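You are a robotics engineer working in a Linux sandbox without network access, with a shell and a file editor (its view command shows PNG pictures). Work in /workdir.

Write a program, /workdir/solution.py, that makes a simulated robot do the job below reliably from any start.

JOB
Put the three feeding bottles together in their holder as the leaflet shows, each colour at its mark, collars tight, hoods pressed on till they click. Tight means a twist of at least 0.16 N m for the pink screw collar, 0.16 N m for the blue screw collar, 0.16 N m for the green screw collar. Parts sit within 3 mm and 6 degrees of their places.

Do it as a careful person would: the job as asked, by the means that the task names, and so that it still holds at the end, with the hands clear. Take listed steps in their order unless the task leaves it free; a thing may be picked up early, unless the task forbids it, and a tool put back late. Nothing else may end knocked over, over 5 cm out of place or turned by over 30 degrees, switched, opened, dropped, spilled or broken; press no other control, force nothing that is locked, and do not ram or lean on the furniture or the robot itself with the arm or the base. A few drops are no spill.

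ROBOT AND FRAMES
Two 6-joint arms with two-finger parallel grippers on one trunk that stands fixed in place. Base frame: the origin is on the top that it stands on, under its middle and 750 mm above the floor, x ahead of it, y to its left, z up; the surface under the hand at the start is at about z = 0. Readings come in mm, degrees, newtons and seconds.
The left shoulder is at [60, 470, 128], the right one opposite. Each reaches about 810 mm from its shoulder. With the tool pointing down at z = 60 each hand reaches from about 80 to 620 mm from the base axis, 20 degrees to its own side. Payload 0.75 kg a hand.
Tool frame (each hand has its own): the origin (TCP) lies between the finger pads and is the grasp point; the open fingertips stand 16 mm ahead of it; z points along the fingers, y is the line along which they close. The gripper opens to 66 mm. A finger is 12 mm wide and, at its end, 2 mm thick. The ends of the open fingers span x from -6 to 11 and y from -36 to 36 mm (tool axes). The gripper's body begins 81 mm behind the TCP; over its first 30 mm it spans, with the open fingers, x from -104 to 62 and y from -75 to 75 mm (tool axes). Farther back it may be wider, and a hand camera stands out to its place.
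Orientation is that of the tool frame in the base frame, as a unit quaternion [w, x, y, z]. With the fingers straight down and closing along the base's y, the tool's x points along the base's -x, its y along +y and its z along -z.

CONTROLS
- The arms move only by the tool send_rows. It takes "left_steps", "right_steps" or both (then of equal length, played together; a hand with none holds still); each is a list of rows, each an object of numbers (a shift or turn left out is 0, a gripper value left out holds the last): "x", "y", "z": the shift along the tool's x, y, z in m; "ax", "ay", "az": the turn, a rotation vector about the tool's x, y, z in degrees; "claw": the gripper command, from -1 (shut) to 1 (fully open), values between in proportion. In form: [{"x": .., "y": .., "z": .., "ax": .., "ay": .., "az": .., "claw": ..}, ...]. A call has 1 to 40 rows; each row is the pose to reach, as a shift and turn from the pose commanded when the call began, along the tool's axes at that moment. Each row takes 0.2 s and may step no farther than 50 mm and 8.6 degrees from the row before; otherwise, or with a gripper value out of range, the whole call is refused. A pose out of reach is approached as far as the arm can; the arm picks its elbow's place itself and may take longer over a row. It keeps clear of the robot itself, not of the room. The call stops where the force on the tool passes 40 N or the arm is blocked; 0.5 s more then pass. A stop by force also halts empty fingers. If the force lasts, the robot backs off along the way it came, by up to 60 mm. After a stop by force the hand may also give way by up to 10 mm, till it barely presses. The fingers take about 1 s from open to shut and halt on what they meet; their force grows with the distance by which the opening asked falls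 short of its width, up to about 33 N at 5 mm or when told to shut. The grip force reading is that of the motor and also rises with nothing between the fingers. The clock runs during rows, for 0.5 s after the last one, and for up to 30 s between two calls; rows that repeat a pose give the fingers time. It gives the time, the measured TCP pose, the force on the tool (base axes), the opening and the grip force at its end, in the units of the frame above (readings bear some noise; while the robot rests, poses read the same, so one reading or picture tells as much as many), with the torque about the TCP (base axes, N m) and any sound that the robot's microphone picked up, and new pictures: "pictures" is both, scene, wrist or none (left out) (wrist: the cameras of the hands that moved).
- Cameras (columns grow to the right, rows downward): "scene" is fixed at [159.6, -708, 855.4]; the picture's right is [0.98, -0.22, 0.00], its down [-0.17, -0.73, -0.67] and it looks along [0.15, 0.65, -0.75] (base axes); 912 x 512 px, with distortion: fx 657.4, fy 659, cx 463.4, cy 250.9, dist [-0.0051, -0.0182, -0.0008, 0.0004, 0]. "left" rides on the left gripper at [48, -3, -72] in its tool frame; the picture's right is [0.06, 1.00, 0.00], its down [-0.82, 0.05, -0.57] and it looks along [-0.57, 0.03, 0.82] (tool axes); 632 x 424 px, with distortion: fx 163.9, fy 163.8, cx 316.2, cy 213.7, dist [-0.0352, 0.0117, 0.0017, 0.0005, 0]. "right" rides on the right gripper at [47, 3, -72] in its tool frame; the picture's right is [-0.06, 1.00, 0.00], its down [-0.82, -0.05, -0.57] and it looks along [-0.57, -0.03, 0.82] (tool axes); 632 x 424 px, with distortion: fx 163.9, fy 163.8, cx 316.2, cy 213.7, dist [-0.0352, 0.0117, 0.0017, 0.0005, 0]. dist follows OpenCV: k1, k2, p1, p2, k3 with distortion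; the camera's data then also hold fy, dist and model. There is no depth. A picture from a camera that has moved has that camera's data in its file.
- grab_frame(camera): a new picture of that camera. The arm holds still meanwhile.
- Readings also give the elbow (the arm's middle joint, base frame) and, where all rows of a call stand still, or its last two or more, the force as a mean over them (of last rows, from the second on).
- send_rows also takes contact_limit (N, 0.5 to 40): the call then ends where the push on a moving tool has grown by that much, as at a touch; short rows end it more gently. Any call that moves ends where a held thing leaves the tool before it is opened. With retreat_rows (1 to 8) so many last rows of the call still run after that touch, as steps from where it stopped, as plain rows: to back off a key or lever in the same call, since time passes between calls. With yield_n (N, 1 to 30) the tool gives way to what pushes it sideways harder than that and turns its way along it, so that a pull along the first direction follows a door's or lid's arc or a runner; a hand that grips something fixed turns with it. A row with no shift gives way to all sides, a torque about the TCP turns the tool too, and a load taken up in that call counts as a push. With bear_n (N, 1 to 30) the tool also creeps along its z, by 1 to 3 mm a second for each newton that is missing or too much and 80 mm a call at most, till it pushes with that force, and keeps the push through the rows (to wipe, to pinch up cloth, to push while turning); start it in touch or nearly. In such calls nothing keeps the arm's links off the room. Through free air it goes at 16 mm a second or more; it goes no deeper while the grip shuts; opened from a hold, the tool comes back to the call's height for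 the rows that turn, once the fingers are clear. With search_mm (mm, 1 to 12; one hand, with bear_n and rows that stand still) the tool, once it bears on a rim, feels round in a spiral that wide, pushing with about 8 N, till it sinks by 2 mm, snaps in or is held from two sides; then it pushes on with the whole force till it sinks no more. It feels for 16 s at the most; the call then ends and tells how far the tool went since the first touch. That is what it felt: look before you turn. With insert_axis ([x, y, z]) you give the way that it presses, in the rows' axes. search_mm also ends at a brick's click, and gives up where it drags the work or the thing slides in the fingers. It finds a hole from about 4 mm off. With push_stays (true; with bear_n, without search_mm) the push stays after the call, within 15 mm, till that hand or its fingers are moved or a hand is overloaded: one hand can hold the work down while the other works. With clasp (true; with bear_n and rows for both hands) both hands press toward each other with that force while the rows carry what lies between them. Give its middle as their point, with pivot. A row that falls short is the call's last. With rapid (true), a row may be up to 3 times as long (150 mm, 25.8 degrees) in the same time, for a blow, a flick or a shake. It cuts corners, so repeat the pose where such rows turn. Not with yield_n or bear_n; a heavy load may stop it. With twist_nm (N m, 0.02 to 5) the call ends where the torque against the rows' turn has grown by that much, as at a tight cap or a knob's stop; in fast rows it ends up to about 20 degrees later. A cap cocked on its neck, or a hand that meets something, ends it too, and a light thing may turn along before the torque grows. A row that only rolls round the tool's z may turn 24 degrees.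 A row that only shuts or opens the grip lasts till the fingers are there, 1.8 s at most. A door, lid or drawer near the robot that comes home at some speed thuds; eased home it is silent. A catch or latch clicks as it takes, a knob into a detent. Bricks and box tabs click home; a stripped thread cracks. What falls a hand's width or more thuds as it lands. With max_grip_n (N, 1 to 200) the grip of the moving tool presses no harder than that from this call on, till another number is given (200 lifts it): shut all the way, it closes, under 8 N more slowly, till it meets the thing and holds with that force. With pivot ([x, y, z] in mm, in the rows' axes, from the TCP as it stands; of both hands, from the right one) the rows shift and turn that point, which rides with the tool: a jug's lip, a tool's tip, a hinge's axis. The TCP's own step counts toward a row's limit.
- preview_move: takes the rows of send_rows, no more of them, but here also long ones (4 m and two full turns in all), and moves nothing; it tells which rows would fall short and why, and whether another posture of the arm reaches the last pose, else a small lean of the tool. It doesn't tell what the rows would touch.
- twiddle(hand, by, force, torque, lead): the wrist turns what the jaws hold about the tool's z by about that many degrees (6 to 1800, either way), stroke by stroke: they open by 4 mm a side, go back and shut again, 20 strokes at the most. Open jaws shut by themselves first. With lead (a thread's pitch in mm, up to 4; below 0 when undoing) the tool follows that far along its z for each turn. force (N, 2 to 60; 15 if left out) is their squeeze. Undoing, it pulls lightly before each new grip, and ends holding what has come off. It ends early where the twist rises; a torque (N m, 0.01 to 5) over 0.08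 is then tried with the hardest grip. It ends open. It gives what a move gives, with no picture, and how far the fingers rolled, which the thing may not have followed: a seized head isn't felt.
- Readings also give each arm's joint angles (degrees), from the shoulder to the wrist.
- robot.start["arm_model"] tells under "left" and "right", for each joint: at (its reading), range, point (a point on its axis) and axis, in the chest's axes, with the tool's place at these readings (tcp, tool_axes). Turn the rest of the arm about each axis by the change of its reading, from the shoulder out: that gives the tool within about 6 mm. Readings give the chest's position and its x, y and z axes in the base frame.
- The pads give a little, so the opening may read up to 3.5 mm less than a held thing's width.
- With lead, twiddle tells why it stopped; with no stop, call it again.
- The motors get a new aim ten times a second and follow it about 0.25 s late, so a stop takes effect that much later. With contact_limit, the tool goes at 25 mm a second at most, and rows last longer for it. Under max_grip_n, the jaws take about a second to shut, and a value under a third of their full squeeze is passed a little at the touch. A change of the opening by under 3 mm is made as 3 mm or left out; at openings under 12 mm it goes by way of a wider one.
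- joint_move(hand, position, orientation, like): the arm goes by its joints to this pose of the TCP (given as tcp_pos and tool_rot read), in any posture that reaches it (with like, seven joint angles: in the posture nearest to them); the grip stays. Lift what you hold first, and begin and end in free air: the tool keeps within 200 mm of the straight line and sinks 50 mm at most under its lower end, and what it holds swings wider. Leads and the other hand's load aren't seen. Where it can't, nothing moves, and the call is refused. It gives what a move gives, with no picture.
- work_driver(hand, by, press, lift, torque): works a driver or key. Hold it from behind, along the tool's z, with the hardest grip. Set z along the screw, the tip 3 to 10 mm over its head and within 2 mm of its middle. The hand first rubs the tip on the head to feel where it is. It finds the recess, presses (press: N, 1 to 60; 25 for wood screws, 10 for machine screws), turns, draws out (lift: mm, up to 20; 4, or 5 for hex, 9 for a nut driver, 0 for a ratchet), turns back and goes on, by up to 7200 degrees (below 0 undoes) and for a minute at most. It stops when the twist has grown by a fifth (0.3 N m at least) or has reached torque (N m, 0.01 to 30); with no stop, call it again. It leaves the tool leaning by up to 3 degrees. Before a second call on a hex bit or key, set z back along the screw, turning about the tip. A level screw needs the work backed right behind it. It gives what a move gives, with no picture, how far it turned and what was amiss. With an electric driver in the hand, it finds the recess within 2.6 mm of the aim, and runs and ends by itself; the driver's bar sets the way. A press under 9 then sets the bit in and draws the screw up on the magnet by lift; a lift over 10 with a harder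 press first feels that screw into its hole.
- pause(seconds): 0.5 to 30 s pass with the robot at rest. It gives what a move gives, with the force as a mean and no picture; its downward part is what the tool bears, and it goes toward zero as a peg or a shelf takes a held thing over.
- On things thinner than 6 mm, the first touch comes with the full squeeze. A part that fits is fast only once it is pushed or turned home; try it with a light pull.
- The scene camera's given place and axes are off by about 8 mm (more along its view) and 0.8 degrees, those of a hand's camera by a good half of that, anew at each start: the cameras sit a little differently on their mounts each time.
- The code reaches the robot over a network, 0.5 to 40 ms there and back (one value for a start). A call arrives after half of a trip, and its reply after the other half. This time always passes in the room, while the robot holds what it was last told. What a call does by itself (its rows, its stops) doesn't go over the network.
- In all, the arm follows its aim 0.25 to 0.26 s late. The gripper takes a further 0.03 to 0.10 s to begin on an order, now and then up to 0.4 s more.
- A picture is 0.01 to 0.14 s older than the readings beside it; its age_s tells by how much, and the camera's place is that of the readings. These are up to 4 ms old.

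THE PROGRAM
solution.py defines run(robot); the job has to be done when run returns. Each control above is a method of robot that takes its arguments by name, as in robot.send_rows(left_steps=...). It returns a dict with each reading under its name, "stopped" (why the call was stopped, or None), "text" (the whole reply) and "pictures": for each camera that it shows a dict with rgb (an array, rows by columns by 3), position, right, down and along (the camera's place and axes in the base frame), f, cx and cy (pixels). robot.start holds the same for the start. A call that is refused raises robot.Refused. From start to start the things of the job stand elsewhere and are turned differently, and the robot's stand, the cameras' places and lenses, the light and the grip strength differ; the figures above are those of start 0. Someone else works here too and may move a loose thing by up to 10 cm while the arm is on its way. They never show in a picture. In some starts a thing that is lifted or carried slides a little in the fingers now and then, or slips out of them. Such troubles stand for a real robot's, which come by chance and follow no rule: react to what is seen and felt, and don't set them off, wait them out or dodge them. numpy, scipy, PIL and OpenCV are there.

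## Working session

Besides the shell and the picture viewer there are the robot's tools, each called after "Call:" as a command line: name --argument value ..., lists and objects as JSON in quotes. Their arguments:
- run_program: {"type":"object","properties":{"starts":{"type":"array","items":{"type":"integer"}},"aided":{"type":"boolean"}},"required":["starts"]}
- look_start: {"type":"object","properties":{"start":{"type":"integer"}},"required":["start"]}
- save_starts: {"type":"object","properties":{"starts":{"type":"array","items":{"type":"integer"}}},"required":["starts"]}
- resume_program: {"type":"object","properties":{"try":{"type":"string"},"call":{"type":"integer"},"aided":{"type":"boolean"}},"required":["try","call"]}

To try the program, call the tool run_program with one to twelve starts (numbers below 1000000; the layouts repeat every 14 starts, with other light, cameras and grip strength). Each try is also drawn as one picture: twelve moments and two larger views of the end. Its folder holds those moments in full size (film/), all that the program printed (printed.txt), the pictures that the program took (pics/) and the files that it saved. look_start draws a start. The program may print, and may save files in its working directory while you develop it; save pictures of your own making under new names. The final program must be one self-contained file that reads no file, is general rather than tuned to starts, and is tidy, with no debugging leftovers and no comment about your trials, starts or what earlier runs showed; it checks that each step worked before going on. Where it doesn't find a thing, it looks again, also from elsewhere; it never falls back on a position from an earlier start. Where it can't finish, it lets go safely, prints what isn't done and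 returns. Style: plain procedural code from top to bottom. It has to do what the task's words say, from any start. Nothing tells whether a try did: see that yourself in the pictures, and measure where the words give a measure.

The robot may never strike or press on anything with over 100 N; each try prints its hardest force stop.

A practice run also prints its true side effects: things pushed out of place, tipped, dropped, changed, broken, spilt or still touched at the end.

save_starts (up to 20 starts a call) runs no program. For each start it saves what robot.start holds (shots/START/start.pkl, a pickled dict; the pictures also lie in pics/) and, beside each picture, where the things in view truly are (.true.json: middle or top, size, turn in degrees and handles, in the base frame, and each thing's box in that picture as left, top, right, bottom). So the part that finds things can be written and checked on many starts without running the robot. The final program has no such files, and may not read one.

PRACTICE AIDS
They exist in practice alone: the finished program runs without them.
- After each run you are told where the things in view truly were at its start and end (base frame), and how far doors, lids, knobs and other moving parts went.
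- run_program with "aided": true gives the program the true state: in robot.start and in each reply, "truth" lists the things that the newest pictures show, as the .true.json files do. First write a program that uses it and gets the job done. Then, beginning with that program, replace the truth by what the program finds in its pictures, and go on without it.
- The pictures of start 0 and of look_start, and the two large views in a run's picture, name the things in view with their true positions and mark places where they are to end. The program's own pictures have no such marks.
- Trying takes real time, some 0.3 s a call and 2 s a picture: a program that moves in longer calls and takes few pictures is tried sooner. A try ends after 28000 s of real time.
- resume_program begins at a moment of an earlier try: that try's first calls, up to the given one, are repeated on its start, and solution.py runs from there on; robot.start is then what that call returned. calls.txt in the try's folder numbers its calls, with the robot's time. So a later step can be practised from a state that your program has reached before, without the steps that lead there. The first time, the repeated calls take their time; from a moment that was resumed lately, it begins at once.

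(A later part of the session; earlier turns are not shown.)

```bash
cd /workdir; cat src/c_find.py src/d_survey.py
```

```text
# ---------------------------------------------------------------- finding things

MAT = 8.0
RESTING_TILTS = {'bottle': (0, 90, 180), 'tube': (0, 75, 180), 'teat': (0, 20, 110), 'collar': (0, 90, 180), 'hood': (0, 90, 180)}
SORTS = [(kind, colour) for kind in ('bottle', 'collar', 'hood') for colour in COLOURS] + [('tube', None), ('teat', None)]


def tilt_of(thing):
    return angle_between(thing['rot'][:, 2], UP)


def on_table(spot):
    """Whether a spot lies in the part of the table that the hands can work on."""
    return 70 < spot[0] < 530 and abs(spot[1]) < 680


def lowest_of(part):
    radii, heights = np.array(PROFILES[part['kind']], float).T
    rise = part['rot'][2, 2]
    return part['place'][2] + (heights * rise - radii * np.sqrt(max(1 - rise * rise, 0))).min()


def blobs(view, tint):
    """Patches of one colour: the ray through each one's middle, its box and its pixels."""
    found, matches = [], (matching(view['image'], tint) > 0.6) & (view['mask'] == 0)
    value = cv2.max(cv2.max(view['image'][..., 0], view['image'][..., 1]), view['image'][..., 2])
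    for brightness in (0.15, 0.62):
        patches = cv2.morphologyEx((matches & (value > brightness)).astype(np.uint8), cv2.MORPH_OPEN, np.ones((2, 2)))
        count, labels, boxes, middles = cv2.connectedComponentsWithStats(patches)
        for k in range(1, count):
            if boxes[k, 4] > 40 and not any(length(middles[k] - blob['middle']) < 2 for blob in found):
                found.append({'middle': middles[k], 'ray': rays_through(view, middles[k])[0], 'box': boxes[k, :4], 'labels': labels, 'label': k})
    return found


def explained(view, blob, tint, known):
    """Whether a patch belongs to one of the known things."""
    spots, shade = [], tint.split()[-1]
    for thing in known:
        if thing['kind'] == 'holder' and shade in POCKETS:
            spots += [thing['place'] + thing['rot'] @ (POCKETS[shade] + [0, side, MARK_HEIGHT]) for side in (0, BAR_OFFSET)]
        elif thing['kind'] in RESTING_TILTS and tint_of(thing).endswith(shade):
            spots += [thing['place'] + thing['rot'][:, 2] * HEIGHTS[thing['kind']] * share for share in (0.2, 0.5, 0.8)]
    return any(length(np.cross(spot - view['camera'][0], blob['ray'])) < 22 for spot in spots)


def pixel_grid(view, low, high):
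    """A grid over a box of the picture, without the pixels that the hand hides."""
    grid = np.stack(np.meshgrid(*np.linspace(low, high, 26).T), -1).reshape(-1, 2)
    return grid[sample(view['mask'], grid) == 0]


def covers(part, view, rays):
    return crosses(PROFILES[part['kind']], ((view['camera'][0] - part['place']) @ part['rot'])[None], rays @ part['rot'], 0.0, 1e4)


def filling(part, views, others=()):
    """How well the part's colour fills its silhouette, and no more than that (0 to 1)."""
    shared, either = 0.0, 1.0
    for view in views:
        eye = view['camera'][0]
        outline = project(view, part['place'] + round_outline(part, (eye - part['place']) @ part['rot'])[0] @ part['rot'].T)
        grid = pixel_grid(view, outline.min(0), outline.max(0))
        if len(grid):
            rays = rays_through(view, grid)
            free = ~hidden(eye + rays * length(middle_of(part) - eye), eye, others)
            colours = sample(view['image'], grid)
            match = matching(colours, tint_of(part)) * ramp(colours.max(1), 0.3, 0.45)
            covered = covers(part, view, rays)
            shared, either = shared + (match * covered)[free].sum(), either + np.maximum(match, covered)[free].sum()
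    return shared / either


def guess_poses(view, blob, sorts, upright=False):
    """The resting parts whose silhouettes cover a patch best."""
    eye, corner, size = view['camera'][0], blob['box'][:2], blob['box'][2:]
    grid = pixel_grid(view, corner - 0.3 * size.max(), corner + size + 0.3 * size.max())
    ground = at_height(view, blob['ray'], 30)
    if not on_table(ground) or length(ground - eye) > 480:
        return []
    rays, inside = rays_through(view, grid), blob['labels'][tuple(np.round(grid).astype(int).T[::-1])] == blob['label']
    if inside.sum() < 20 or not 18 < np.ptp(rays[inside], axis=0).max() * length(ground - eye) < 190:
        return []
    guesses = []
    for kind, colour in sorts:
        for tilt in RESTING_TILTS[kind][:1 if upright else None]:
            trials = []
            for heading in range(0, 360, 24 if tilt % 180 else 360):
                part = {'kind': kind, 'colour': colour, 'place': np.zeros(3), 'rot': turn([0, 0, heading]) @ turn([0, tilt, 0])}
                level = middle_of(part)[2] - lowest_of(part) + MAT - 2
                part['place'] = at_height(view, blob['ray'], level) - middle_of(part)
                for _ in range(3):
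                    covered = covers(part, view, rays)
                    overlap = (covered & inside).sum() / (covered | inside).sum()
                    if overlap < 0.25:
                        break
                    part['place'] = part['place'] + at_height(view, rays[inside].mean(0), level) - at_height(view, rays[covered].mean(0), level)
                trials.append(dict(part, overlap=overlap))
            guesses += sorted(trials, key=lambda part: -part['overlap'])[:2]
    best = max(part['overlap'] for part in guesses)
    return [part for part in guesses if part['overlap'] > max(0.5, best - 0.1 - 0.15 * (tilt_of(part) < 1))]


def best_views(thing, views, count=6):
    """The nearest views that show a thing's middle."""
    def shows(view):
        pixel = project(view, middle_of(thing)[None])
        return (middle_of(thing) - view['camera'][0]) @ view['camera'][1][:, 2] > 0 and sample(view['mask'], pixel)[0] == 0
    return sorted(filter(shows, views), key=lambda view: length(view['camera'][0] - middle_of(thing)))[:count]


def find_parts(views, sorts, known, upright=False):
    """All loose parts of these sorts that the views show, besides the known things; the surest first."""
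    found = []
    for view in views:
        for tint in sorted({tint_of({'kind': kind, 'colour': colour}) for kind, colour in sorts}):
            alike = [(kind, colour) for kind, colour in sorts if tint_of({'kind': kind, 'colour': colour}) == tint]
            for blob in blobs(view, tint):
                if explained(view, blob, tint, known + [part for part in found if part['score'] > 0.72]):
                    continue
                for guess in guess_poses(view, blob, alike, upright):
                    prior = doubt(12, 8, 2) if upright else doubt(12, 4, 10)
                    part = fit(guess, [view], prior, 8, known)
                    showing = best_views(part, views)
                    if part['support'] > 0.4 and len(showing) > 1:
                        part = fit(part, showing, prior, 8, known, guess)
                    if part['support'] > 0.4 and part['seen'] > 0.5:
                        found.append(dict(part, score=(part['support'] + filling(part, showing, known)) / 2))
    distinct = []
    for part in sorted(found, key=lambda part: -part['score'] - 0.05 * (tilt_of(part) < 8)):
        if all(length((middle_of(part) - middle_of(other))[:2]) > 24 for other in distinct):
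            distinct.append(part)
    return distinct


def find_holder(view, known=()):
    """The holder, from pairs of its colour marks; None if the view doesn't show it."""
    marks = [(POCKETS[colour], at_height(view, blob['ray'], MARK_HEIGHT)) for colour in COLOURS for blob in blobs(view, colour)]
    best = None
    for pocket, spot in marks:
        for next_pocket, next_spot in marks:
            gap, run = next_pocket[0] - pocket[0], next_spot - spot
            for side in (0, BAR_OFFSET) if gap > 0 and abs(length(run) / gap - 1) < 0.18 else ():
                rot = turn([0, 0, np.degrees(np.arctan2(run[1], run[0]))])
                place = (spot + next_spot) / 2 - rot @ ((pocket + next_pocket) / 2 + [0, side, MARK_HEIGHT])
                holder = fit({'kind': 'holder', 'colour': None, 'place': place, 'rot': rot}, [view], doubt(15, 12, 4, 8), 8, known)
                if holder['seen'] > 0.4 and holder['support'] > (best['support'] if best else 0.45):
                    best = holder
    return best


# ---------------------------------------------------------------- calibration

def sight(view, landmarks, reach):
    """Measure each landmark that the view shows, and keep its pose as the camera saw it."""
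    view['sightings'] = {}
    for k, thing in enumerate(landmarks):
        if best_views(thing, [view]) and length(view['camera'][0] - thing['place']) < 460:
            found = fit(thing, [view], doubt(12, 8, 2, 4), reach, [other for other in landmarks if other is not thing])
            if found['support'] > 0.5 and found['seen'] > 0.4:
                floor = np.diag([0.3, 0.3, 0.3, 0.08, 0.08, 0.08]) ** 2
                information = found['information'] @ np.linalg.inv(np.eye(6) + floor @ found['information'])
                view['sightings'][k] = compose(invert(view['camera']), (found['place'], found['rot'])), information


def sight_fingers(hand, views):
    """Measure the fingers, as the hand's camera sees them against the views' brightest backgrounds."""
    own, mount = [view for view in views if view['hand'] == hand], arms[hand]['mount']
    grey = np.sort([view['image'][..., 1] for view in own], axis=0)[len(own) * 3 // 4]
    still = dict(own[0], image=cv2.merge([grey] * 3), mask=0 * own[0]['mask'], camera=mount)
    found = fit({'kind': 'fingers', 'colour': None, 'place': np.zeros(3), 'rot': np.eye(3)}, [still], doubt(4, 4, 0.5, 1), 8)
    if found['support'] > 0.6:
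        arms[hand]['fingers'] = compose(invert(mount), (found['place'], found['rot'])), found['information']


def calibrate(views, landmarks):
    """Adjust the joints' zeros, the cameras' mounts and the landmarks until all sightings agree."""
    spreads = np.tile([1.0] * 3 + [2.5] * 3 + [3.0] * 3 + [0.4] * 3, 2)
    size = 24 + 6 * len(landmarks)
    for tolerance in (3000, 300, 30, 10, 6, 6):
        errors = np.concatenate([np.r_[arms[hand]['offsets'], arms[hand]['mount_error']] for hand in HANDS])
        matrix, gradient = np.diag(np.r_[spreads ** -2.0, np.full(size - 24, 1e-4)]), np.zeros(size)
        gradient[:24] = -errors / spreads ** 2
        terms = []
        for k, thing in enumerate(landmarks):
            jacobian, level = np.zeros((6, size)), 0.0 if thing['kind'] == 'holder' else MAT
            jacobian[:, 24 + 6 * k:30 + 6 * k] = np.eye(6)
            miss = np.r_[0, 0, thing['place'][2] - level, turn_vector(swing(UP, thing['rot'][:, 2]))]
            terms.append((jacobian, miss, doubt(1e4, 0.2, 0.05, 1e4) if thing['kind'] == 'holder' else doubt(1e4, 0.7, 0.3, 1)))
        for first, arm in zip((6, 18), (arms[hand] for hand in HANDS)):
            if arm['fingers']:
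                jacobian, (place, rot) = np.zeros((6, size)), compose(arm['mount'], arm['fingers'][0])
                jacobian[:, first:first + 6] = np.eye(6)
                jacobian[:3, first + 3:first + 6] = np.radians(np.cross(np.eye(3), place - arm['mount'][0])).T
                terms.append((jacobian, np.r_[place, turn_vector(rot)], arm['fingers'][1]))
        for view in views:
            first = 12 * HANDS.index(view['hand'])
            points, axes = chain(view['hand'], view['joints'] + arms[view['hand']]['offsets'])[2:]
            tool_axes = view['tool'][1].T
            for k, (relative, information) in view['sightings'].items():
                place, rot = compose(view['camera'], relative)
                seen = dict(landmarks[k], place=place, rot=rot)
                jacobian = np.zeros((6, size))
                jacobian[:, first:first + 12] = np.r_[
                    np.c_[np.radians(np.cross(axes, middle_of(seen) - points)), axes], np.c_[tool_axes, np.zeros((3, 3))],
                    np.c_[np.radians(np.cross(tool_axes, middle_of(seen) - view['camera'][0])), tool_axes]].T
                jacobian[:, 24 + 6 * k:30 + 6 * k] = -np.eye(6)
                terms.append((jacobian, difference(landmarks[k], seen), information))
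        for jacobian, miss, information in terms:
            weighted = jacobian.T @ information / (1 + miss @ information @ miss / tolerance)
            matrix += weighted @ jacobian
            gradient -= weighted @ miss
        step = np.linalg.solve(matrix, gradient)
        for hand, error in zip(HANDS, (errors + step[:24]).reshape(2, 12)):
            place, rot = arms[hand]['read_mount']
            arms[hand].update(offsets=error[:6], mount_error=error[6:], mount=(place + error[6:9], turn(error[9:]) @ rot))
        landmarks[:] = [shifted(thing, change) for thing, change in zip(landmarks, step[24:].reshape(-1, 6))]
        for view in views:
            aim_view(view)


def add_landmarks(view, views, landmarks):
    """Take a survey view into the calibration."""
    views.append(view)
    sight(view, landmarks, 16)
    calibrate(views, landmarks)
    if not any(thing['kind'] == 'holder' for thing in landmarks):
        landmarks += filter(None, [find_holder(view)])
    landmarks += [part for part in find_parts([view], SORTS, landmarks, upright=True) if part['score'] > 0.65
                  and all(tint_of(part) != tint_of(other) or length(part['place'] - other['place']) > 40 for other in landmarks)]
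    sight(view, landmarks, 8)
    calibrate(views, landmarks)


def refine_calibration(views, landmarks):
    for _ in range(2):
        for hand in {view['hand'] for view in views}:
            sight_fingers(hand, views)
        for view in views:
            sight(view, landmarks, 8)
        calibrate(views, landmarks)


# ---------------------------------------------------------------- the survey

# Where a hand looks, on its own side: the spot's y, then heading, lean and height of each look.
STATIONS = [(130, [(0, 0, 225), (-70, 0, 215), (-140, 0, 235), (-50, 22, 205), (20, -15, 205), (80, 0, 225), (130, 18, 215)]),
            (310, [(90, 0, 230), (-20, 0, 230)]),
            (470, [(-70, 0, 235), (10, 0, 235), (100, 0, 235), (160, 0, 235)])]
POST_TOP, POST_HOLE = 46.0, 4.3
CELL, MAP_CORNER = 4.0, np.array([0.0, -720.0])
SURE = 0.6


def side_of(hand):
    return np.sign(arms[hand]['shoulder'][1])


def looking_at(hand, spot, heading, lean, height):
    """The tool pose at that height from which the camera has a spot in full view."""
    rot = turn([0, 0, heading]) @ turn([0, -lean, 0]) @ DOWN
    way, eye = rot @ [-0.3, 0, 1], rot @ arms[hand]['mount'][0]
    return spot - way * (spot[2] - height - eye[2]) / way[2] - eye, rot


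def parking(hand):
    return np.array([270.0, 270 * side_of(hand), 240]), downward(-30 * side_of(hand))


def survey_station(hand, station, views, landmarks):
    y, looks = station
    for heading, lean, height in looks:
        pose = looking_at(hand, np.array([280, y * side_of(hand), 10.0]), heading * side_of(hand), lean, height)
        if joints_for(hand, *pose) is not None:
            swing_to(hand, *pose, opening=FULL_OPENING)
            add_landmarks(look(hand), views, landmarks)


def note_holes(view):
    """Note the dark holes ringed with white that a view shows: the posts for the vent tubes."""
    value = view['image'][..., 1]
    dark = (value < 0.5 * cv2.dilate(value, np.ones((13, 13), np.uint8))) & (view['mask'] == 0)
    boxes, middles = cv2.connectedComponentsWithStats(dark.astype(np.uint8))[2:]
    ring = np.array([turn([0, 0, angle])[0] for angle in range(0, 360, 24)])
    for box, middle in zip(boxes[1:], middles[1:]):
        spot = at_height(view, rays_through(view, middle)[0], POST_TOP)
        if 6 <= box[4] < 400 and on_table(spot) and length(spot - view['camera'][0]) < 330:
            size = box[2:4] / np.ptp(project(view, spot + ring * POST_HOLE), axis=0)
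            if np.abs(size - 1).max() < 0.4 and matching(sample(view['image'], project(view, spot + ring * 8)), 'white').min() > 0.5:
                same = [hole for hole in scene['holes'] if length(hole[0] - spot) < 6]
                same[0].append(spot) if same else scene['holes'].append([spot])


def map_mats(views):
    """Map the white mats on which the parts lie, and note the area that the job's things take up."""
    grid = np.stack(np.meshgrid(*(np.arange(n) * CELL + low for n, low in zip((150, 360), MAP_CORNER)), [MAT], indexing='ij'), -1)[:, :, 0]
    white, seen = np.zeros(grid.shape[:2]), np.ones(grid.shape[:2])
    for view in views:
        offsets, pixels = grid - view['camera'][0], project(view, grid)
        shown = (sample(view['mask'], pixels) == 0) & (offsets @ view['camera'][1][:, 2] > 50) & (np.linalg.norm(offsets, axis=2) < 430)
        colours = sample(view['image'], pixels)
        white, seen = white + shown * matching(colours, 'white') * ramp(colours.min(2), 0.45, 0.6), seen + shown
    spots = np.array([middle_of(part)[:2] for part in scene['loose']])
    low, high = scene['area'] = spots.min(0) - 60, spots.max(0) + 60
    off_holder = np.any(np.abs((grid - scene['holder']['place']) @ scene['holder']['rot'])[..., :2] > np.array(PLATE[:2]) + 10, axis=2)
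    patches = (white > 0.45 * seen) & off_holder & np.all((grid[..., :2] > low) & (grid[..., :2] < high), axis=2)
    patches = cv2.morphologyEx(patches.astype(np.uint8), cv2.MORPH_OPEN, np.ones((3, 3)))
    scene['mats'] = np.zeros(patches.shape, np.uint8)
    for outline in cv2.findContours(patches, cv2.RETR_EXTERNAL, cv2.CHAIN_APPROX_SIMPLE)[0]:
        if cv2.contourArea(outline) * CELL ** 2 > 100 ** 2:
            cv2.fillConvexPoly(scene['mats'], cv2.convexHull(outline), 1)
    inside, outside = (cv2.distanceTransform(mask, cv2.DIST_L2, 5) for mask in (scene['mats'], 1 - scene['mats']))
    scene['mats'] = np.clip(inside - outside, -99, 99) * CELL


def into_mat(points):
    """How far points lie inside a mat's edge; below 0 outside."""
    cells = np.clip(np.round((points[..., :2] - MAP_CORNER) / CELL).astype(int), 0, np.array(scene['mats'].shape) - 1)
    return scene['mats'][cells[..., 0], cells[..., 1]]


def fitted_parts():
    return [part for stack in scene['stacks'].values() for part in stack]


def all_things():
    return [scene['holder']] + fitted_parts() + scene['loose']


def without(things, thing):
    return [other for other in things if other is not thing]


def sort_of(part):
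    return part['kind'], part['colour']


def lacking(sort):
    """How many parts of a sort are unaccounted for."""
    present = fitted_parts() + scene['loose'] + [arm['held'] for arm in arms.values() if arm['held']]
    return (1 if sort[1] else len(COLOURS)) - sum(sort_of(part) == sort for part in present)


def take_stock(views, least=SURE):
    """Add those of the lacking parts that the views show. Away from the job's area they have to be plainer."""
    known = [thing for thing in all_things() if thing]
    for part in find_parts(views, [sort for sort in SORTS if lacking(sort)], known):
        astray = scene['area'] and length(part['place'][:2] - np.clip(part['place'][:2], *scene['area'])) > 0
        apart = all(length(middle_of(part) - middle_of(other)) > 20 for other in known)
        if part['score'] > max(least, (SURE + 0.1) * bool(astray)) and apart and lacking(sort_of(part)):
            scene['loose'].append(dict(part, moves=0))


def survey():
    """Look over the table with both hands, calibrate the arms on what they see, and take stock."""
    views, landmarks = [], []
    for hand, other, stations in (('left', 'right', STATIONS), ('right', 'left', STATIONS[:1])):
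        swing_to(other, *parking(other))
        for station in stations:
            survey_station(hand, station, views, landmarks)
    refine_calibration(views, landmarks)
    scene['holder'] = next((thing for thing in landmarks if thing['kind'] == 'holder'), None)
    if not scene['holder']:
        raise Trouble('the holder is not to be seen')
    take_stock(views)
    landmarks = [scene['holder']] + [part for part in scene['loose'] if tilt_of(part) < 5 and abs(part['place'][2] - MAT) < 3]
    refine_calibration(views, landmarks)
    scene['holder'] = landmarks[0]
    for part in scene['loose']:
        part.update(fit(part, best_views(part, views), doubt(3, 3, 4), 4, without(all_things(), part)))
    for view in views:
        note_holes(view)
    map_mats(views)
```

```bash
cd /workdir; cat src/e_plan.py src/f_handle.py
```

```text
# ---------------------------------------------------------------- room for the hand

# Each solid as upright cylinders: radius, bottom, top.
SOLIDS = {'bottle': [(25.7, 0, 95), (20, 95, 112)], 'tube': [(5, 0, 48), (12, 48, 54), (19.5, 54, 62), (8, 62, 74)],
          'teat': [(19.4, 0, 2), (14.5, 2, 18), (6, 18, 39)], 'collar': [(24.9, 0, 25)], 'hood': [(23.7, 0, 42.5)],
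          'post': [(10.5, 0, POST_TOP)], 'pocket': [(POCKET_OUTER, 0, POCKET_TOP), (55, 0, MARK_HEIGHT)],
          'base': [(106, 0, 24), (68, 0, 175)], 'trunk': [(50, 0, 900)]}
# The finger rail, the camera and the bracket behind it, by two corners in the tool's frame.
HAND_BOXES = [((-22, -75, -97), (22, 75, -73)), ((40, -10, -88), (58, 10, -68)), ((-104, -28, -135), (-55, 28, -92))]
ARM_RADIUS = 40.0
# The spot between the pads that takes a part, in the tool's frame.
PAD = np.array([2.3, 0.0, 12.0])
# For each kind: the height on it that the fingertips stay above, its width there, and the squeeze (N).
GRIPS = {'bottle': (100.0, 39.8, 20), 'tube': (64.0, 16.0, 15), 'teat': (4.5, 28.8, 4), 'collar': (4.5, 49.8, 20), 'hood': (5.0, 47.2, 12)}
STEM_GRIP = (36.0, 9.8, 15)
FINGER_ROOM, HOVER = 13.0, 55.0


@functools.lru_cache(None)
def hand_points(opening):
    """Points all over the hand, in the tool's frame."""
    points = []
    for z in (16, 11, 5, -2, -10, -20, -32, -45, -59, -73):
        half, thick = min(5.1 + 0.36 * (16 - z), 27), min(1 + 0.47 * (16 - z), 24)
        points += [(PAD[0] + x, side * (opening / 2 + y), z) for side in (-1, 1) for x in np.linspace(-half, half, 5) for y in (0, thick)]
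    for low, high in HAND_BOXES:
        points += itertools.product(*(np.linspace(a, b, int((b - a) / 18) + 2) for a, b in zip(low, high)))
    return np.array(points)


def part_points(part):
    """Points round the rims of a part."""
    ring = np.array([turn([0, 0, angle])[0] for angle in range(0, 360, 30)])
    rims = [ring * radius + height * UP for radius, bottom, top in SOLIDS[part['kind']] for height in np.linspace(bottom, top, 3)]
    return part['place'] + np.vstack(rims) @ part['rot'].T


def upright(kind, place):
    return {'kind': kind, 'colour': None, 'place': np.asarray(place, float), 'rot': np.eye(3)}


def pocket_of(colour):
    return scene['holder']['place'] + scene['holder']['rot'] @ POCKETS[colour]


def obstacles(besides=None):
    """Everything that stands on the table."""
    posts = [upright('post', np.mean(hole, axis=0) * [1, 1, 0]) for hole in scene['holes'] if len(hole) > 1]
    return without(fitted_parts() + scene['loose'], besides) + posts + [upright('pocket', pocket_of(colour)) for colour in COLOURS]


def robot_solids():
    return [upright('base', arm['shoulder'] * [1, 1, 0]) for arm in arms.values()] + [upright('trunk', [-20, 0, 0])]


def gaps(points, things):
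    """How far each point is from the nearest of the things; below 0 inside."""
    nearest = np.full(len(points), 999.0)
    for thing in things:
        local = (points - thing['place']) @ thing['rot']
        across = np.hypot(local[:, 0], local[:, 1])
        for radius, bottom, top in SOLIDS[thing['kind']]:
            out, over = across - radius, np.maximum(bottom - local[:, 2], local[:, 2] - top)
            nearest = np.minimum(nearest, np.where((out > 0) & (over > 0), np.hypot(out, over), np.maximum(out, over)))
    return nearest


def backed_off(pose, distance=HOVER):
    return pose[0] - pose[1][:, 2] * distance, pose[1]


def raised(pose, height):
    return pose[0] + height * UP, pose[1]


def stretch_of(hand, places, ways):
    """The cost of how far the arm has to stretch, for TCP places and the fingers' directions."""
    wrists = places - ways * (LINKS[5, 2] + LINKS[6, 2])
    return np.maximum(np.linalg.norm(wrists - arms[hand]['shoulder'], axis=-1) - 535, 0) ** 2 / 600


def hardship(hand, pose, opening, things, rise):
    """How awkward it is for the hand to come to a pose and leave it: stretched, cramped, or out over unknown ground."""
    way = [pose, backed_off(pose, 20), backed_off(pose), raised(pose, 20), raised(pose, rise)]
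    q = joints_for(hand, *pose)
    if q is None or abs(q[5]) > 160 or joints_for(hand, *way[2]) is None or joints_for(hand, *way[4]) is None:
        return np.inf
    body = hand_points(opening) @ pose[1].T
    joints = chain(hand, q + arms[hand]['offsets'])[2]
    forearm = np.vstack([np.linspace(joints[2], joints[4], 8), np.linspace(joints[4], backed_off(pose, 100 + ARM_RADIUS)[0], 3)])
    points = np.vstack([body + place for place, _ in way] + [forearm])
    thickness = np.r_[np.zeros(len(points) - len(forearm)), np.full(len(forearm), ARM_RADIUS)]
    gap = (gaps(points, things) - thickness).min()
    ground = points[:, 2] - thickness - MAT * (into_mat(points) > -2)
    gap = min(gap, (ground + np.where(np.linalg.norm(points - pose[0], axis=1) < 35 + opening / 2, 10, -5)).min())
    if gap < 2.5 or ground.min() < 1.5:
        return np.inf
    low, high = scene['area']
    beyond = max(0, (body + pose[0] - np.r_[high, 999])[:, :2].max(), low[1] - (body + pose[0])[:, 1].min())
    twist = (q[3] / 70) ** 4 + (q[5] / 190) ** 4 + max(0, 30 - q[4]) ** 2 / 150 + abs(q[5] - read_joints(hand, reading)[5]) / 700
    return max(0, 12 - gap) ** 2 / 12 + 6 / gap + (beyond / 20) ** 2 + twist + stretch_of(hand, pose[0], pose[1][:, 2])


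def best_of(hand, options, things, rise=HOVER):
    """The cheapest of the options: each has a tool pose, an opening and a cost of its own. None if none will do."""
    best = None
    spot = options[0]['pose'][0]
    things = [thing for thing in things + robot_solids() if length((thing['place'] - spot)[:2]) < 330]
    for option in options:
        option['least'] = option['cost'] + stretch_of(hand, option['pose'][0], option['pose'][1][:, 2])
    for option in sorted(options, key=lambda option: option['least']):
        if option['least'] > (best['total'] - 0.2 if best else 60):
            break
        awkward = hardship(hand, option['pose'], option['opening'], things, rise)
        if option['cost'] + awkward < (best['total'] if best else np.inf):
            best = dict(option, hand=hand, hardship=awkward, total=option['cost'] + awkward)
    return best


def levelled(part):
    """The same part, turned about its axis so that its y is level."""
    axis = part['rot'][:, 2]
    return dict(part, rot=turn([0, 0, np.degrees(np.arctan2(axis[1], axis[0]))]) @ turn([0, tilt_of(part), 0]))


def tool_for(part, held, spin=0.0):
    """The tool pose at which a held part has the given pose, turned about its own axis by the spin."""
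    return compose((part['place'], part['rot'] @ turn([0, 0, spin])), invert((held['place'], held['rot'])))


def slant_cost(rot):
    return (angle_between(rot[:, 2], -UP) / 30) ** 2 + (rot[2, 1] / 0.4) ** 2


def plan_grasp(hand, part, to_fit):
    """The best way to take a part: so that it can be fitted, or else only to lay it elsewhere."""
    tilt, options = tilt_of(part), []
    widest = min(62, (16 if to_fit else 32) + tilt) if to_fit or part['kind'] in ('bottle', 'tube', 'teat') else 32 + tilt
    holds = [(GRIPS[part['kind']], angle) for angle in range(0, int(widest) + 1, 6 if widest < 70 else 12)]
    if part['kind'] == 'tube' and not to_fit and tilt > 45:
        holds = [(STEM_GRIP, angle) for angle in range(45, 136, 10)]
    level = levelled(part)
    for (lowest, width, squeeze), angle in holds:
        for signed in {angle, -angle}:
            rot = turn([0, signed, 0]) @ DOWN
            height = lowest + 4 * abs(rot[2, 2]) + 5.5 * abs(rot[0, 2]) if width > STEM_GRIP[1] else lowest - 4
            held = dict(part, place=PAD - rot[:, 2] * height, rot=rot, width=width, squeeze=squeeze, tries=2 * to_fit)
            for spin in range(0, 360, 12):
                pose = tool_for(level, held, spin)
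                cost = slant_cost(pose[1]) + (max(0, angle - (0 if to_fit else max(0, tilt - 45) + 45 * (tilt > 45))) / 28) ** 2
                options.append({'pose': pose, 'held': held, 'opening': min(width + FINGER_ROOM, FULL_OPENING), 'cost': cost})
    return best_of(hand, options, obstacles(part))


def plan_release(hand, target, rise):
    """The best tool pose for setting the held part down as the target stands."""
    held = arms[hand]['held']
    poses = [tool_for(target, held, spin) for spin in range(0, 360, 8)]
    opening = min(held['width'] + FINGER_ROOM, FULL_OPENING)
    beside = [thing for thing in obstacles() if length((thing['place'] - target['place'])[:2]) > 8]
    return best_of(hand, [{'pose': pose, 'opening': opening, 'cost': slant_cost(pose[1])} for pose in poses], beside, rise)


def plan_resting_place(hand):
    """A free, flat spot for the held part from where the left hand can take it on; the part as it will lie there."""
    held = arms[hand]['held']
    in_hand = angle_between(held['rot'][:, 2], -UP)
    tilt = RESTING_TILTS['tube'][1] if held['kind'] == 'tube' else 0 if in_hand < 66 else 90
    radius = RADII[held['kind']] if tilt == 0 else HEIGHTS[held['kind']] / 2 + 10
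    low, high = scene['area']
    spots = np.array(list(itertools.product(np.arange(100, high[0] - 60, 8), np.arange(low[1] + 40, high[1] - 40, 8), [MAT + 3])))
    room, inside = gaps(spots, obstacles() + robot_solids()) - radius, into_mat(spots)
    costs = np.maximum(0, 45 - room) ** 2 / 200 + np.where(inside > 0, np.maximum(0, radius + 4 - inside) / 6, 2.5)
    costs += sum(stretch_of(each, spots + 20 * UP, -UP) for each in {hand, 'left'}) + np.linalg.norm(spots - tool_pose(hand)[0], axis=1) / 400
    costs += np.maximum(0, 230 - np.linalg.norm((spots - arms['left']['shoulder'])[:, :2], axis=1)) / 20
    between_arms = (np.abs(spots[:, 1]) < 90) & (spots[:, 0] < 330)
    costs[(room < 12) | ~((inside > 0.8 * radius) | ((inside < -radius - 8) & between_arms))] = np.inf
    plans = []
    while costs.min() < 40 and (len(plans) < 3 or costs.min() < min(plan[0] for plan in plans) - 4):
        k = costs.argmin()
        for heading in range(0, 360, 45 if tilt else 360):
            part = dict(held, place=np.zeros(3), rot=turn([0, 0, heading]) @ turn([0, tilt, 0]))
            part['place'] = (spots[k] - middle_of(part)) * [1, 1, 0] + (MAT * (inside[k] > 0) - lowest_of(part)) * UP
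            release = plan_release(hand, part, HOVER)
            onward = release and plan_grasp('left', part, True)
            if onward:
                plans.append((costs[k] + release['total'] + onward['total'], len(plans), part))
        costs[np.linalg.norm(spots - spots[k], axis=1) < 30] = np.inf
    if not plans:
        raise Trouble('there is no free spot for the %s' % held['kind'])
    return min(plans)[2]


def within_reach(hand, pose):
    """The pose, lowered as far as it takes for the arm to reach it with ease."""
    for drop in range(0, 150, 5):
        if joints_for(hand, *raised(pose, 12 - drop)) is not None:
            return raised(pose, -drop)
    return pose


def travel(hand, place, rot, opening=None):
    """Go to a pose over the top of all that is on the way. Loose things get a wide berth, as they may have been moved."""
    start, held = tool_pose(hand), arms[hand]['held']
    body = np.vstack([hand_points(FULL_OPENING)] + ([part_points(held)] if held else []))
    far = length((place - start[0])[:2]) > 60
    points = np.vstack([np.r_[spot[:2], 0] + body @ turned.T for spot, turned in [start] + swing_path(hand, start, (place, rot))])
    height = (135 if any(map(lacking, SORTS)) else 70) - points[:, 2].min() if far else 0
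    for thing in obstacles():
        rims = part_points(thing)
        berth = np.ptp(rims[:, :2], axis=0).max() / 2 + (100 if far and 'moves' in thing else 20)
        near = np.linalg.norm((points - rims.mean(0))[:, :2], axis=1) < berth
        if near.any():
            height = max(height, rims[:, 2].max() + (22 if far else 10) - points[near, 2].min())
    over_start, over_end = (raised(pose, max(0, height - pose[0][2])) for pose in (start, (place, rot)))
    over_start, over_end = (max(within_reach(hand, over), pose, key=lambda each: each[0][2])
                            for over, pose in ((over_start, start), (over_end, (place, rot))))
    if over_start[0][2] > start[0][2] + 4:
        move(hand, *over_start)
    across = swing_path(hand, tool_pose(hand), over_end)
    follow(hand, [within_reach(hand, raised(pose, max(0, height - pose[0][2]))) for pose in across[:-1]] + across[-1:], opening)
    if over_end[0][2] > place[2] + 1:
        move(hand, place, rot, 30)


# ---------------------------------------------------------------- keeping track of things

def carried(view):
    held = arms[view['hand']]['held']
    return [moved_by(view['tool'], held)] if held else []


def as_resting(part):
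    """A loose part as it must be standing if it is all but upright on the table, and how sure that is."""
    level = MAT if part['place'][2] > MAT / 2 else 0.0
    if tilt_of(part) < 5 and abs(part['place'][2] - level) < 4:
        return dict(part, place=np.r_[middle_of(part)[:2], level], rot=np.eye(3)), doubt(4, 0.8, 0.7)
    return part, doubt(4, 2.5, 4)


def check_loose(view, focus=None):
    """Check the loose parts near the hand against a picture. Those that aren't there any more are struck off."""
    note_holes(view)
    gone = False
    for part in list(scene['loose']):
        if part is focus or length(middle_of(part) - view['camera'][0]) < 240:
            others = without(all_things(), part) + carried(view)
            expected, prior = as_resting(part)
            found = fit(expected, [view], prior, 8, others)
            there = found['support'] > 0.4 and found['support'] + filling(found, [view], others) > 1.0
            if there and (part is focus or length(difference(part, found)[:3]) > 4):
                part.update(found)
            elif not there and (part is focus or found['seen'] > 0.7):
                scene.update(loose=without(scene['loose'], part), missed_at=part['place'])
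                gone = True
    if gone:
        take_stock([view], SURE + 0.08)
    if focus and not any(part is focus for part in scene['loose']):
        raise Trouble('the %s is not where it was' % name_of(focus))


def check_holder(view):
    """Measure the holder anew; what stands in it goes along."""
    old, others = scene['holder'], fitted_parts() + scene['loose'] + carried(view)
    holder = fit(old, [view], doubt(4, 1, 0.3, 2), 8, others)
    if holder['support'] < 0.45:
        holder = find_holder(view, carried(view))
    if not holder:
        raise Trouble('the holder is not where it was')
    scene['holder'] = dict(holder, place=holder['place'] * [1, 1, 0], rot=swing(holder['rot'][:, 2], UP) @ holder['rot'])
    for colour, stack in scene['stacks'].items():
        for part in stack:
            part['place'] = pocket_of(colour) + part['place'][2] * UP


def check_held(view):
    """Measure how the held part, which the fingers may have squashed, lies in the hand. Tells whether it was made out."""
    arm = arms[view['hand']]
    squash = np.array([1, min(1, (view['opening'] + 1.2) / arm['held']['width']), 1])
    expected = dict(moved_by(view['tool'], arm['held']), squash=squash)
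    for reach in (8, 16):
        found = fit(expected, [view], doubt([4, 1], 4, [2, 8], 2, view['tool'][1]), reach)
        if found['support'] > 0.55:
            break
    if found['support'] < 0.4:
        arm['held']['tries'] = 0
        return False
    arm['held'] = dict(moved_by(invert(view['tool']), found), squash=1.0)
    return True


def make_way_for(hand):
    other = HANDS[1 - HANDS.index(hand)]
    if length(tool_pose(other)[0] - parking(other)[0]) > 30:
        travel(other, *parking(other))


def search():
    """Look for the lacking parts: first round the place where one was last missed, then all over the table."""
    x, y = np.clip(scene['missed_at'][:2], *scene['area'])
    spots = [(x, y), (x, y + 110), (x, y - 110)] + sorted(itertools.product((190, 380), range(-300, 600, 170)), key=lambda s: abs(s[1] - y))
    for spot in spots:
        hand, views = 'left' if spot[1] > 0 else 'right', []
        make_way_for(hand)
        for heading in (90, -30, -150):
            poses = [looking_at(hand, np.r_[spot, 10], heading * side_of(hand), lean, 225) for lean in (0, 20, -20)]
            for pose in [pose for pose in poses if joints_for(hand, *raised(pose, 15)) is not None][:1]:
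                travel(hand, *pose, FULL_OPENING)
                views.append(look(hand))
                check_loose(views[-1])
        take_stock(views)
        if not any(map(lacking, SORTS)):
            return
    scene['patience'] -= PATIENCE // 2
    raise Trouble('not to be found: ' + ', '.join(name_of({'kind': sort[0], 'colour': sort[1]}) for sort in SORTS if lacking(sort)))


# ---------------------------------------------------------------- picking up and putting down

def name_of(part):
    return ' '.join(filter(None, (part['colour'], part['kind'])))


def aligned(pose, held, target):
    """The tool pose nearest to the given one at which the held part lies on the target."""
    rot = swing(pose[1] @ held['rot'][:, 2], target['rot'][:, 2]) @ pose[1]
    return target['place'] - rot @ held['place'], rot


def close_in(hand, pose, way, distance):
    """Come to a pose from that far back along a direction, lined up first and gently at the end."""
    for back in (distance, 9):
        stage = pose[0] + way * back, pose[1]
        if back < distance and not ease_to(hand, *stage):
            return False
        settle(hand, *stage, within=1.5 if back == distance else 0.8)
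    return ease_to(hand, *pose)


def take(grasp, part):
    """Pick a loose part up."""
    hand, held = grasp['hand'], grasp['held']
    make_way_for(hand)
    travel(hand, *backed_off(grasp['pose']), grasp['opening'])
    check_loose(look(hand), part)
    pose = aligned(grasp['pose'], held, as_resting(part)[0] if tilt_of(part) < 3 else part)
    if length(pose[0] - grasp['pose'][0]) > 8 or hardship(hand, pose, grasp['opening'], obstacles(part), HOVER) > grasp['hardship'] + 5:
        raise Trouble('things have moved round the %s' % name_of(part))
    if not close_in(hand, pose, -pose[1][:, 2], HOVER - 10):
        raise Trouble('the way to the %s is blocked' % name_of(part))
    settle(hand, *pose, within=1.2, tries=2)
    width = grip(hand, 0, held['squeeze'])
    if not 0.65 * held['width'] < width < held['width'] + 3:
        grip(hand, grasp['opening'])
        raise Trouble('the fingers have missed the %s' % name_of(part))
    arms[hand]['held'], scene['loose'] = held, without(scene['loose'], part)
    move(hand, *raised(pose, HOVER), 12)
    check_held(look(hand))


def hover_beside(hand, pose, spot):
    """Bring the held part to the height of a pose, and so far aside that the camera sees a spot below past it."""
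    eye, way = pose[0] + pose[1] @ arms[hand]['mount'][0], pose[1] @ [-0.1, 0, 1]
    aside = spot - eye - way * (spot[2] - eye[2]) / way[2]
    aside *= min(1, 90 / length(aside))
    travel(hand, *within_reach(hand, (pose[0] + aside * (joints_for(hand, pose[0] + aside, pose[1]) is not None), pose[1])))
    return look(hand)


def let_go(hand):
    """Open the fingers and draw them back. Gives the part as it was left."""
    pose, held = tool_pose(hand), arms[hand]['held']
    arms[hand]['held'] = None
    grip(hand, min(held['width'] + FINGER_ROOM, FULL_OPENING))
    move(hand, *backed_off(pose), 14)
    return moved_by(pose, held)


def put_aside(hand):
    """Put the held part down on a free spot from where the left hand can take it."""
    make_way_for(hand)
    target = plan_resting_place(hand)
    release = plan_release(hand, target, HOVER)
    view = hover_beside(hand, raised(release['pose'], HOVER - 10), middle_of(target))
    check_held(view)
    check_loose(view)
    if gaps(part_points(target), obstacles()).min() < 5:
        raise Trouble('the spot for the %s is taken' % name_of(target))
    pose = aligned(release['pose'], arms[hand]['held'], target)
    if not close_in(hand, raised(pose, -1), UP, 35) and tool_pose(hand)[0][2] > pose[0][2] + 10:
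        raise Trouble('the spot for the %s is blocked' % name_of(target))
    part = dict(let_go(hand), moves=target.get('moves', 0) + 1)
    scene['loose'].append(part)
    check_loose(look(hand), part)
```

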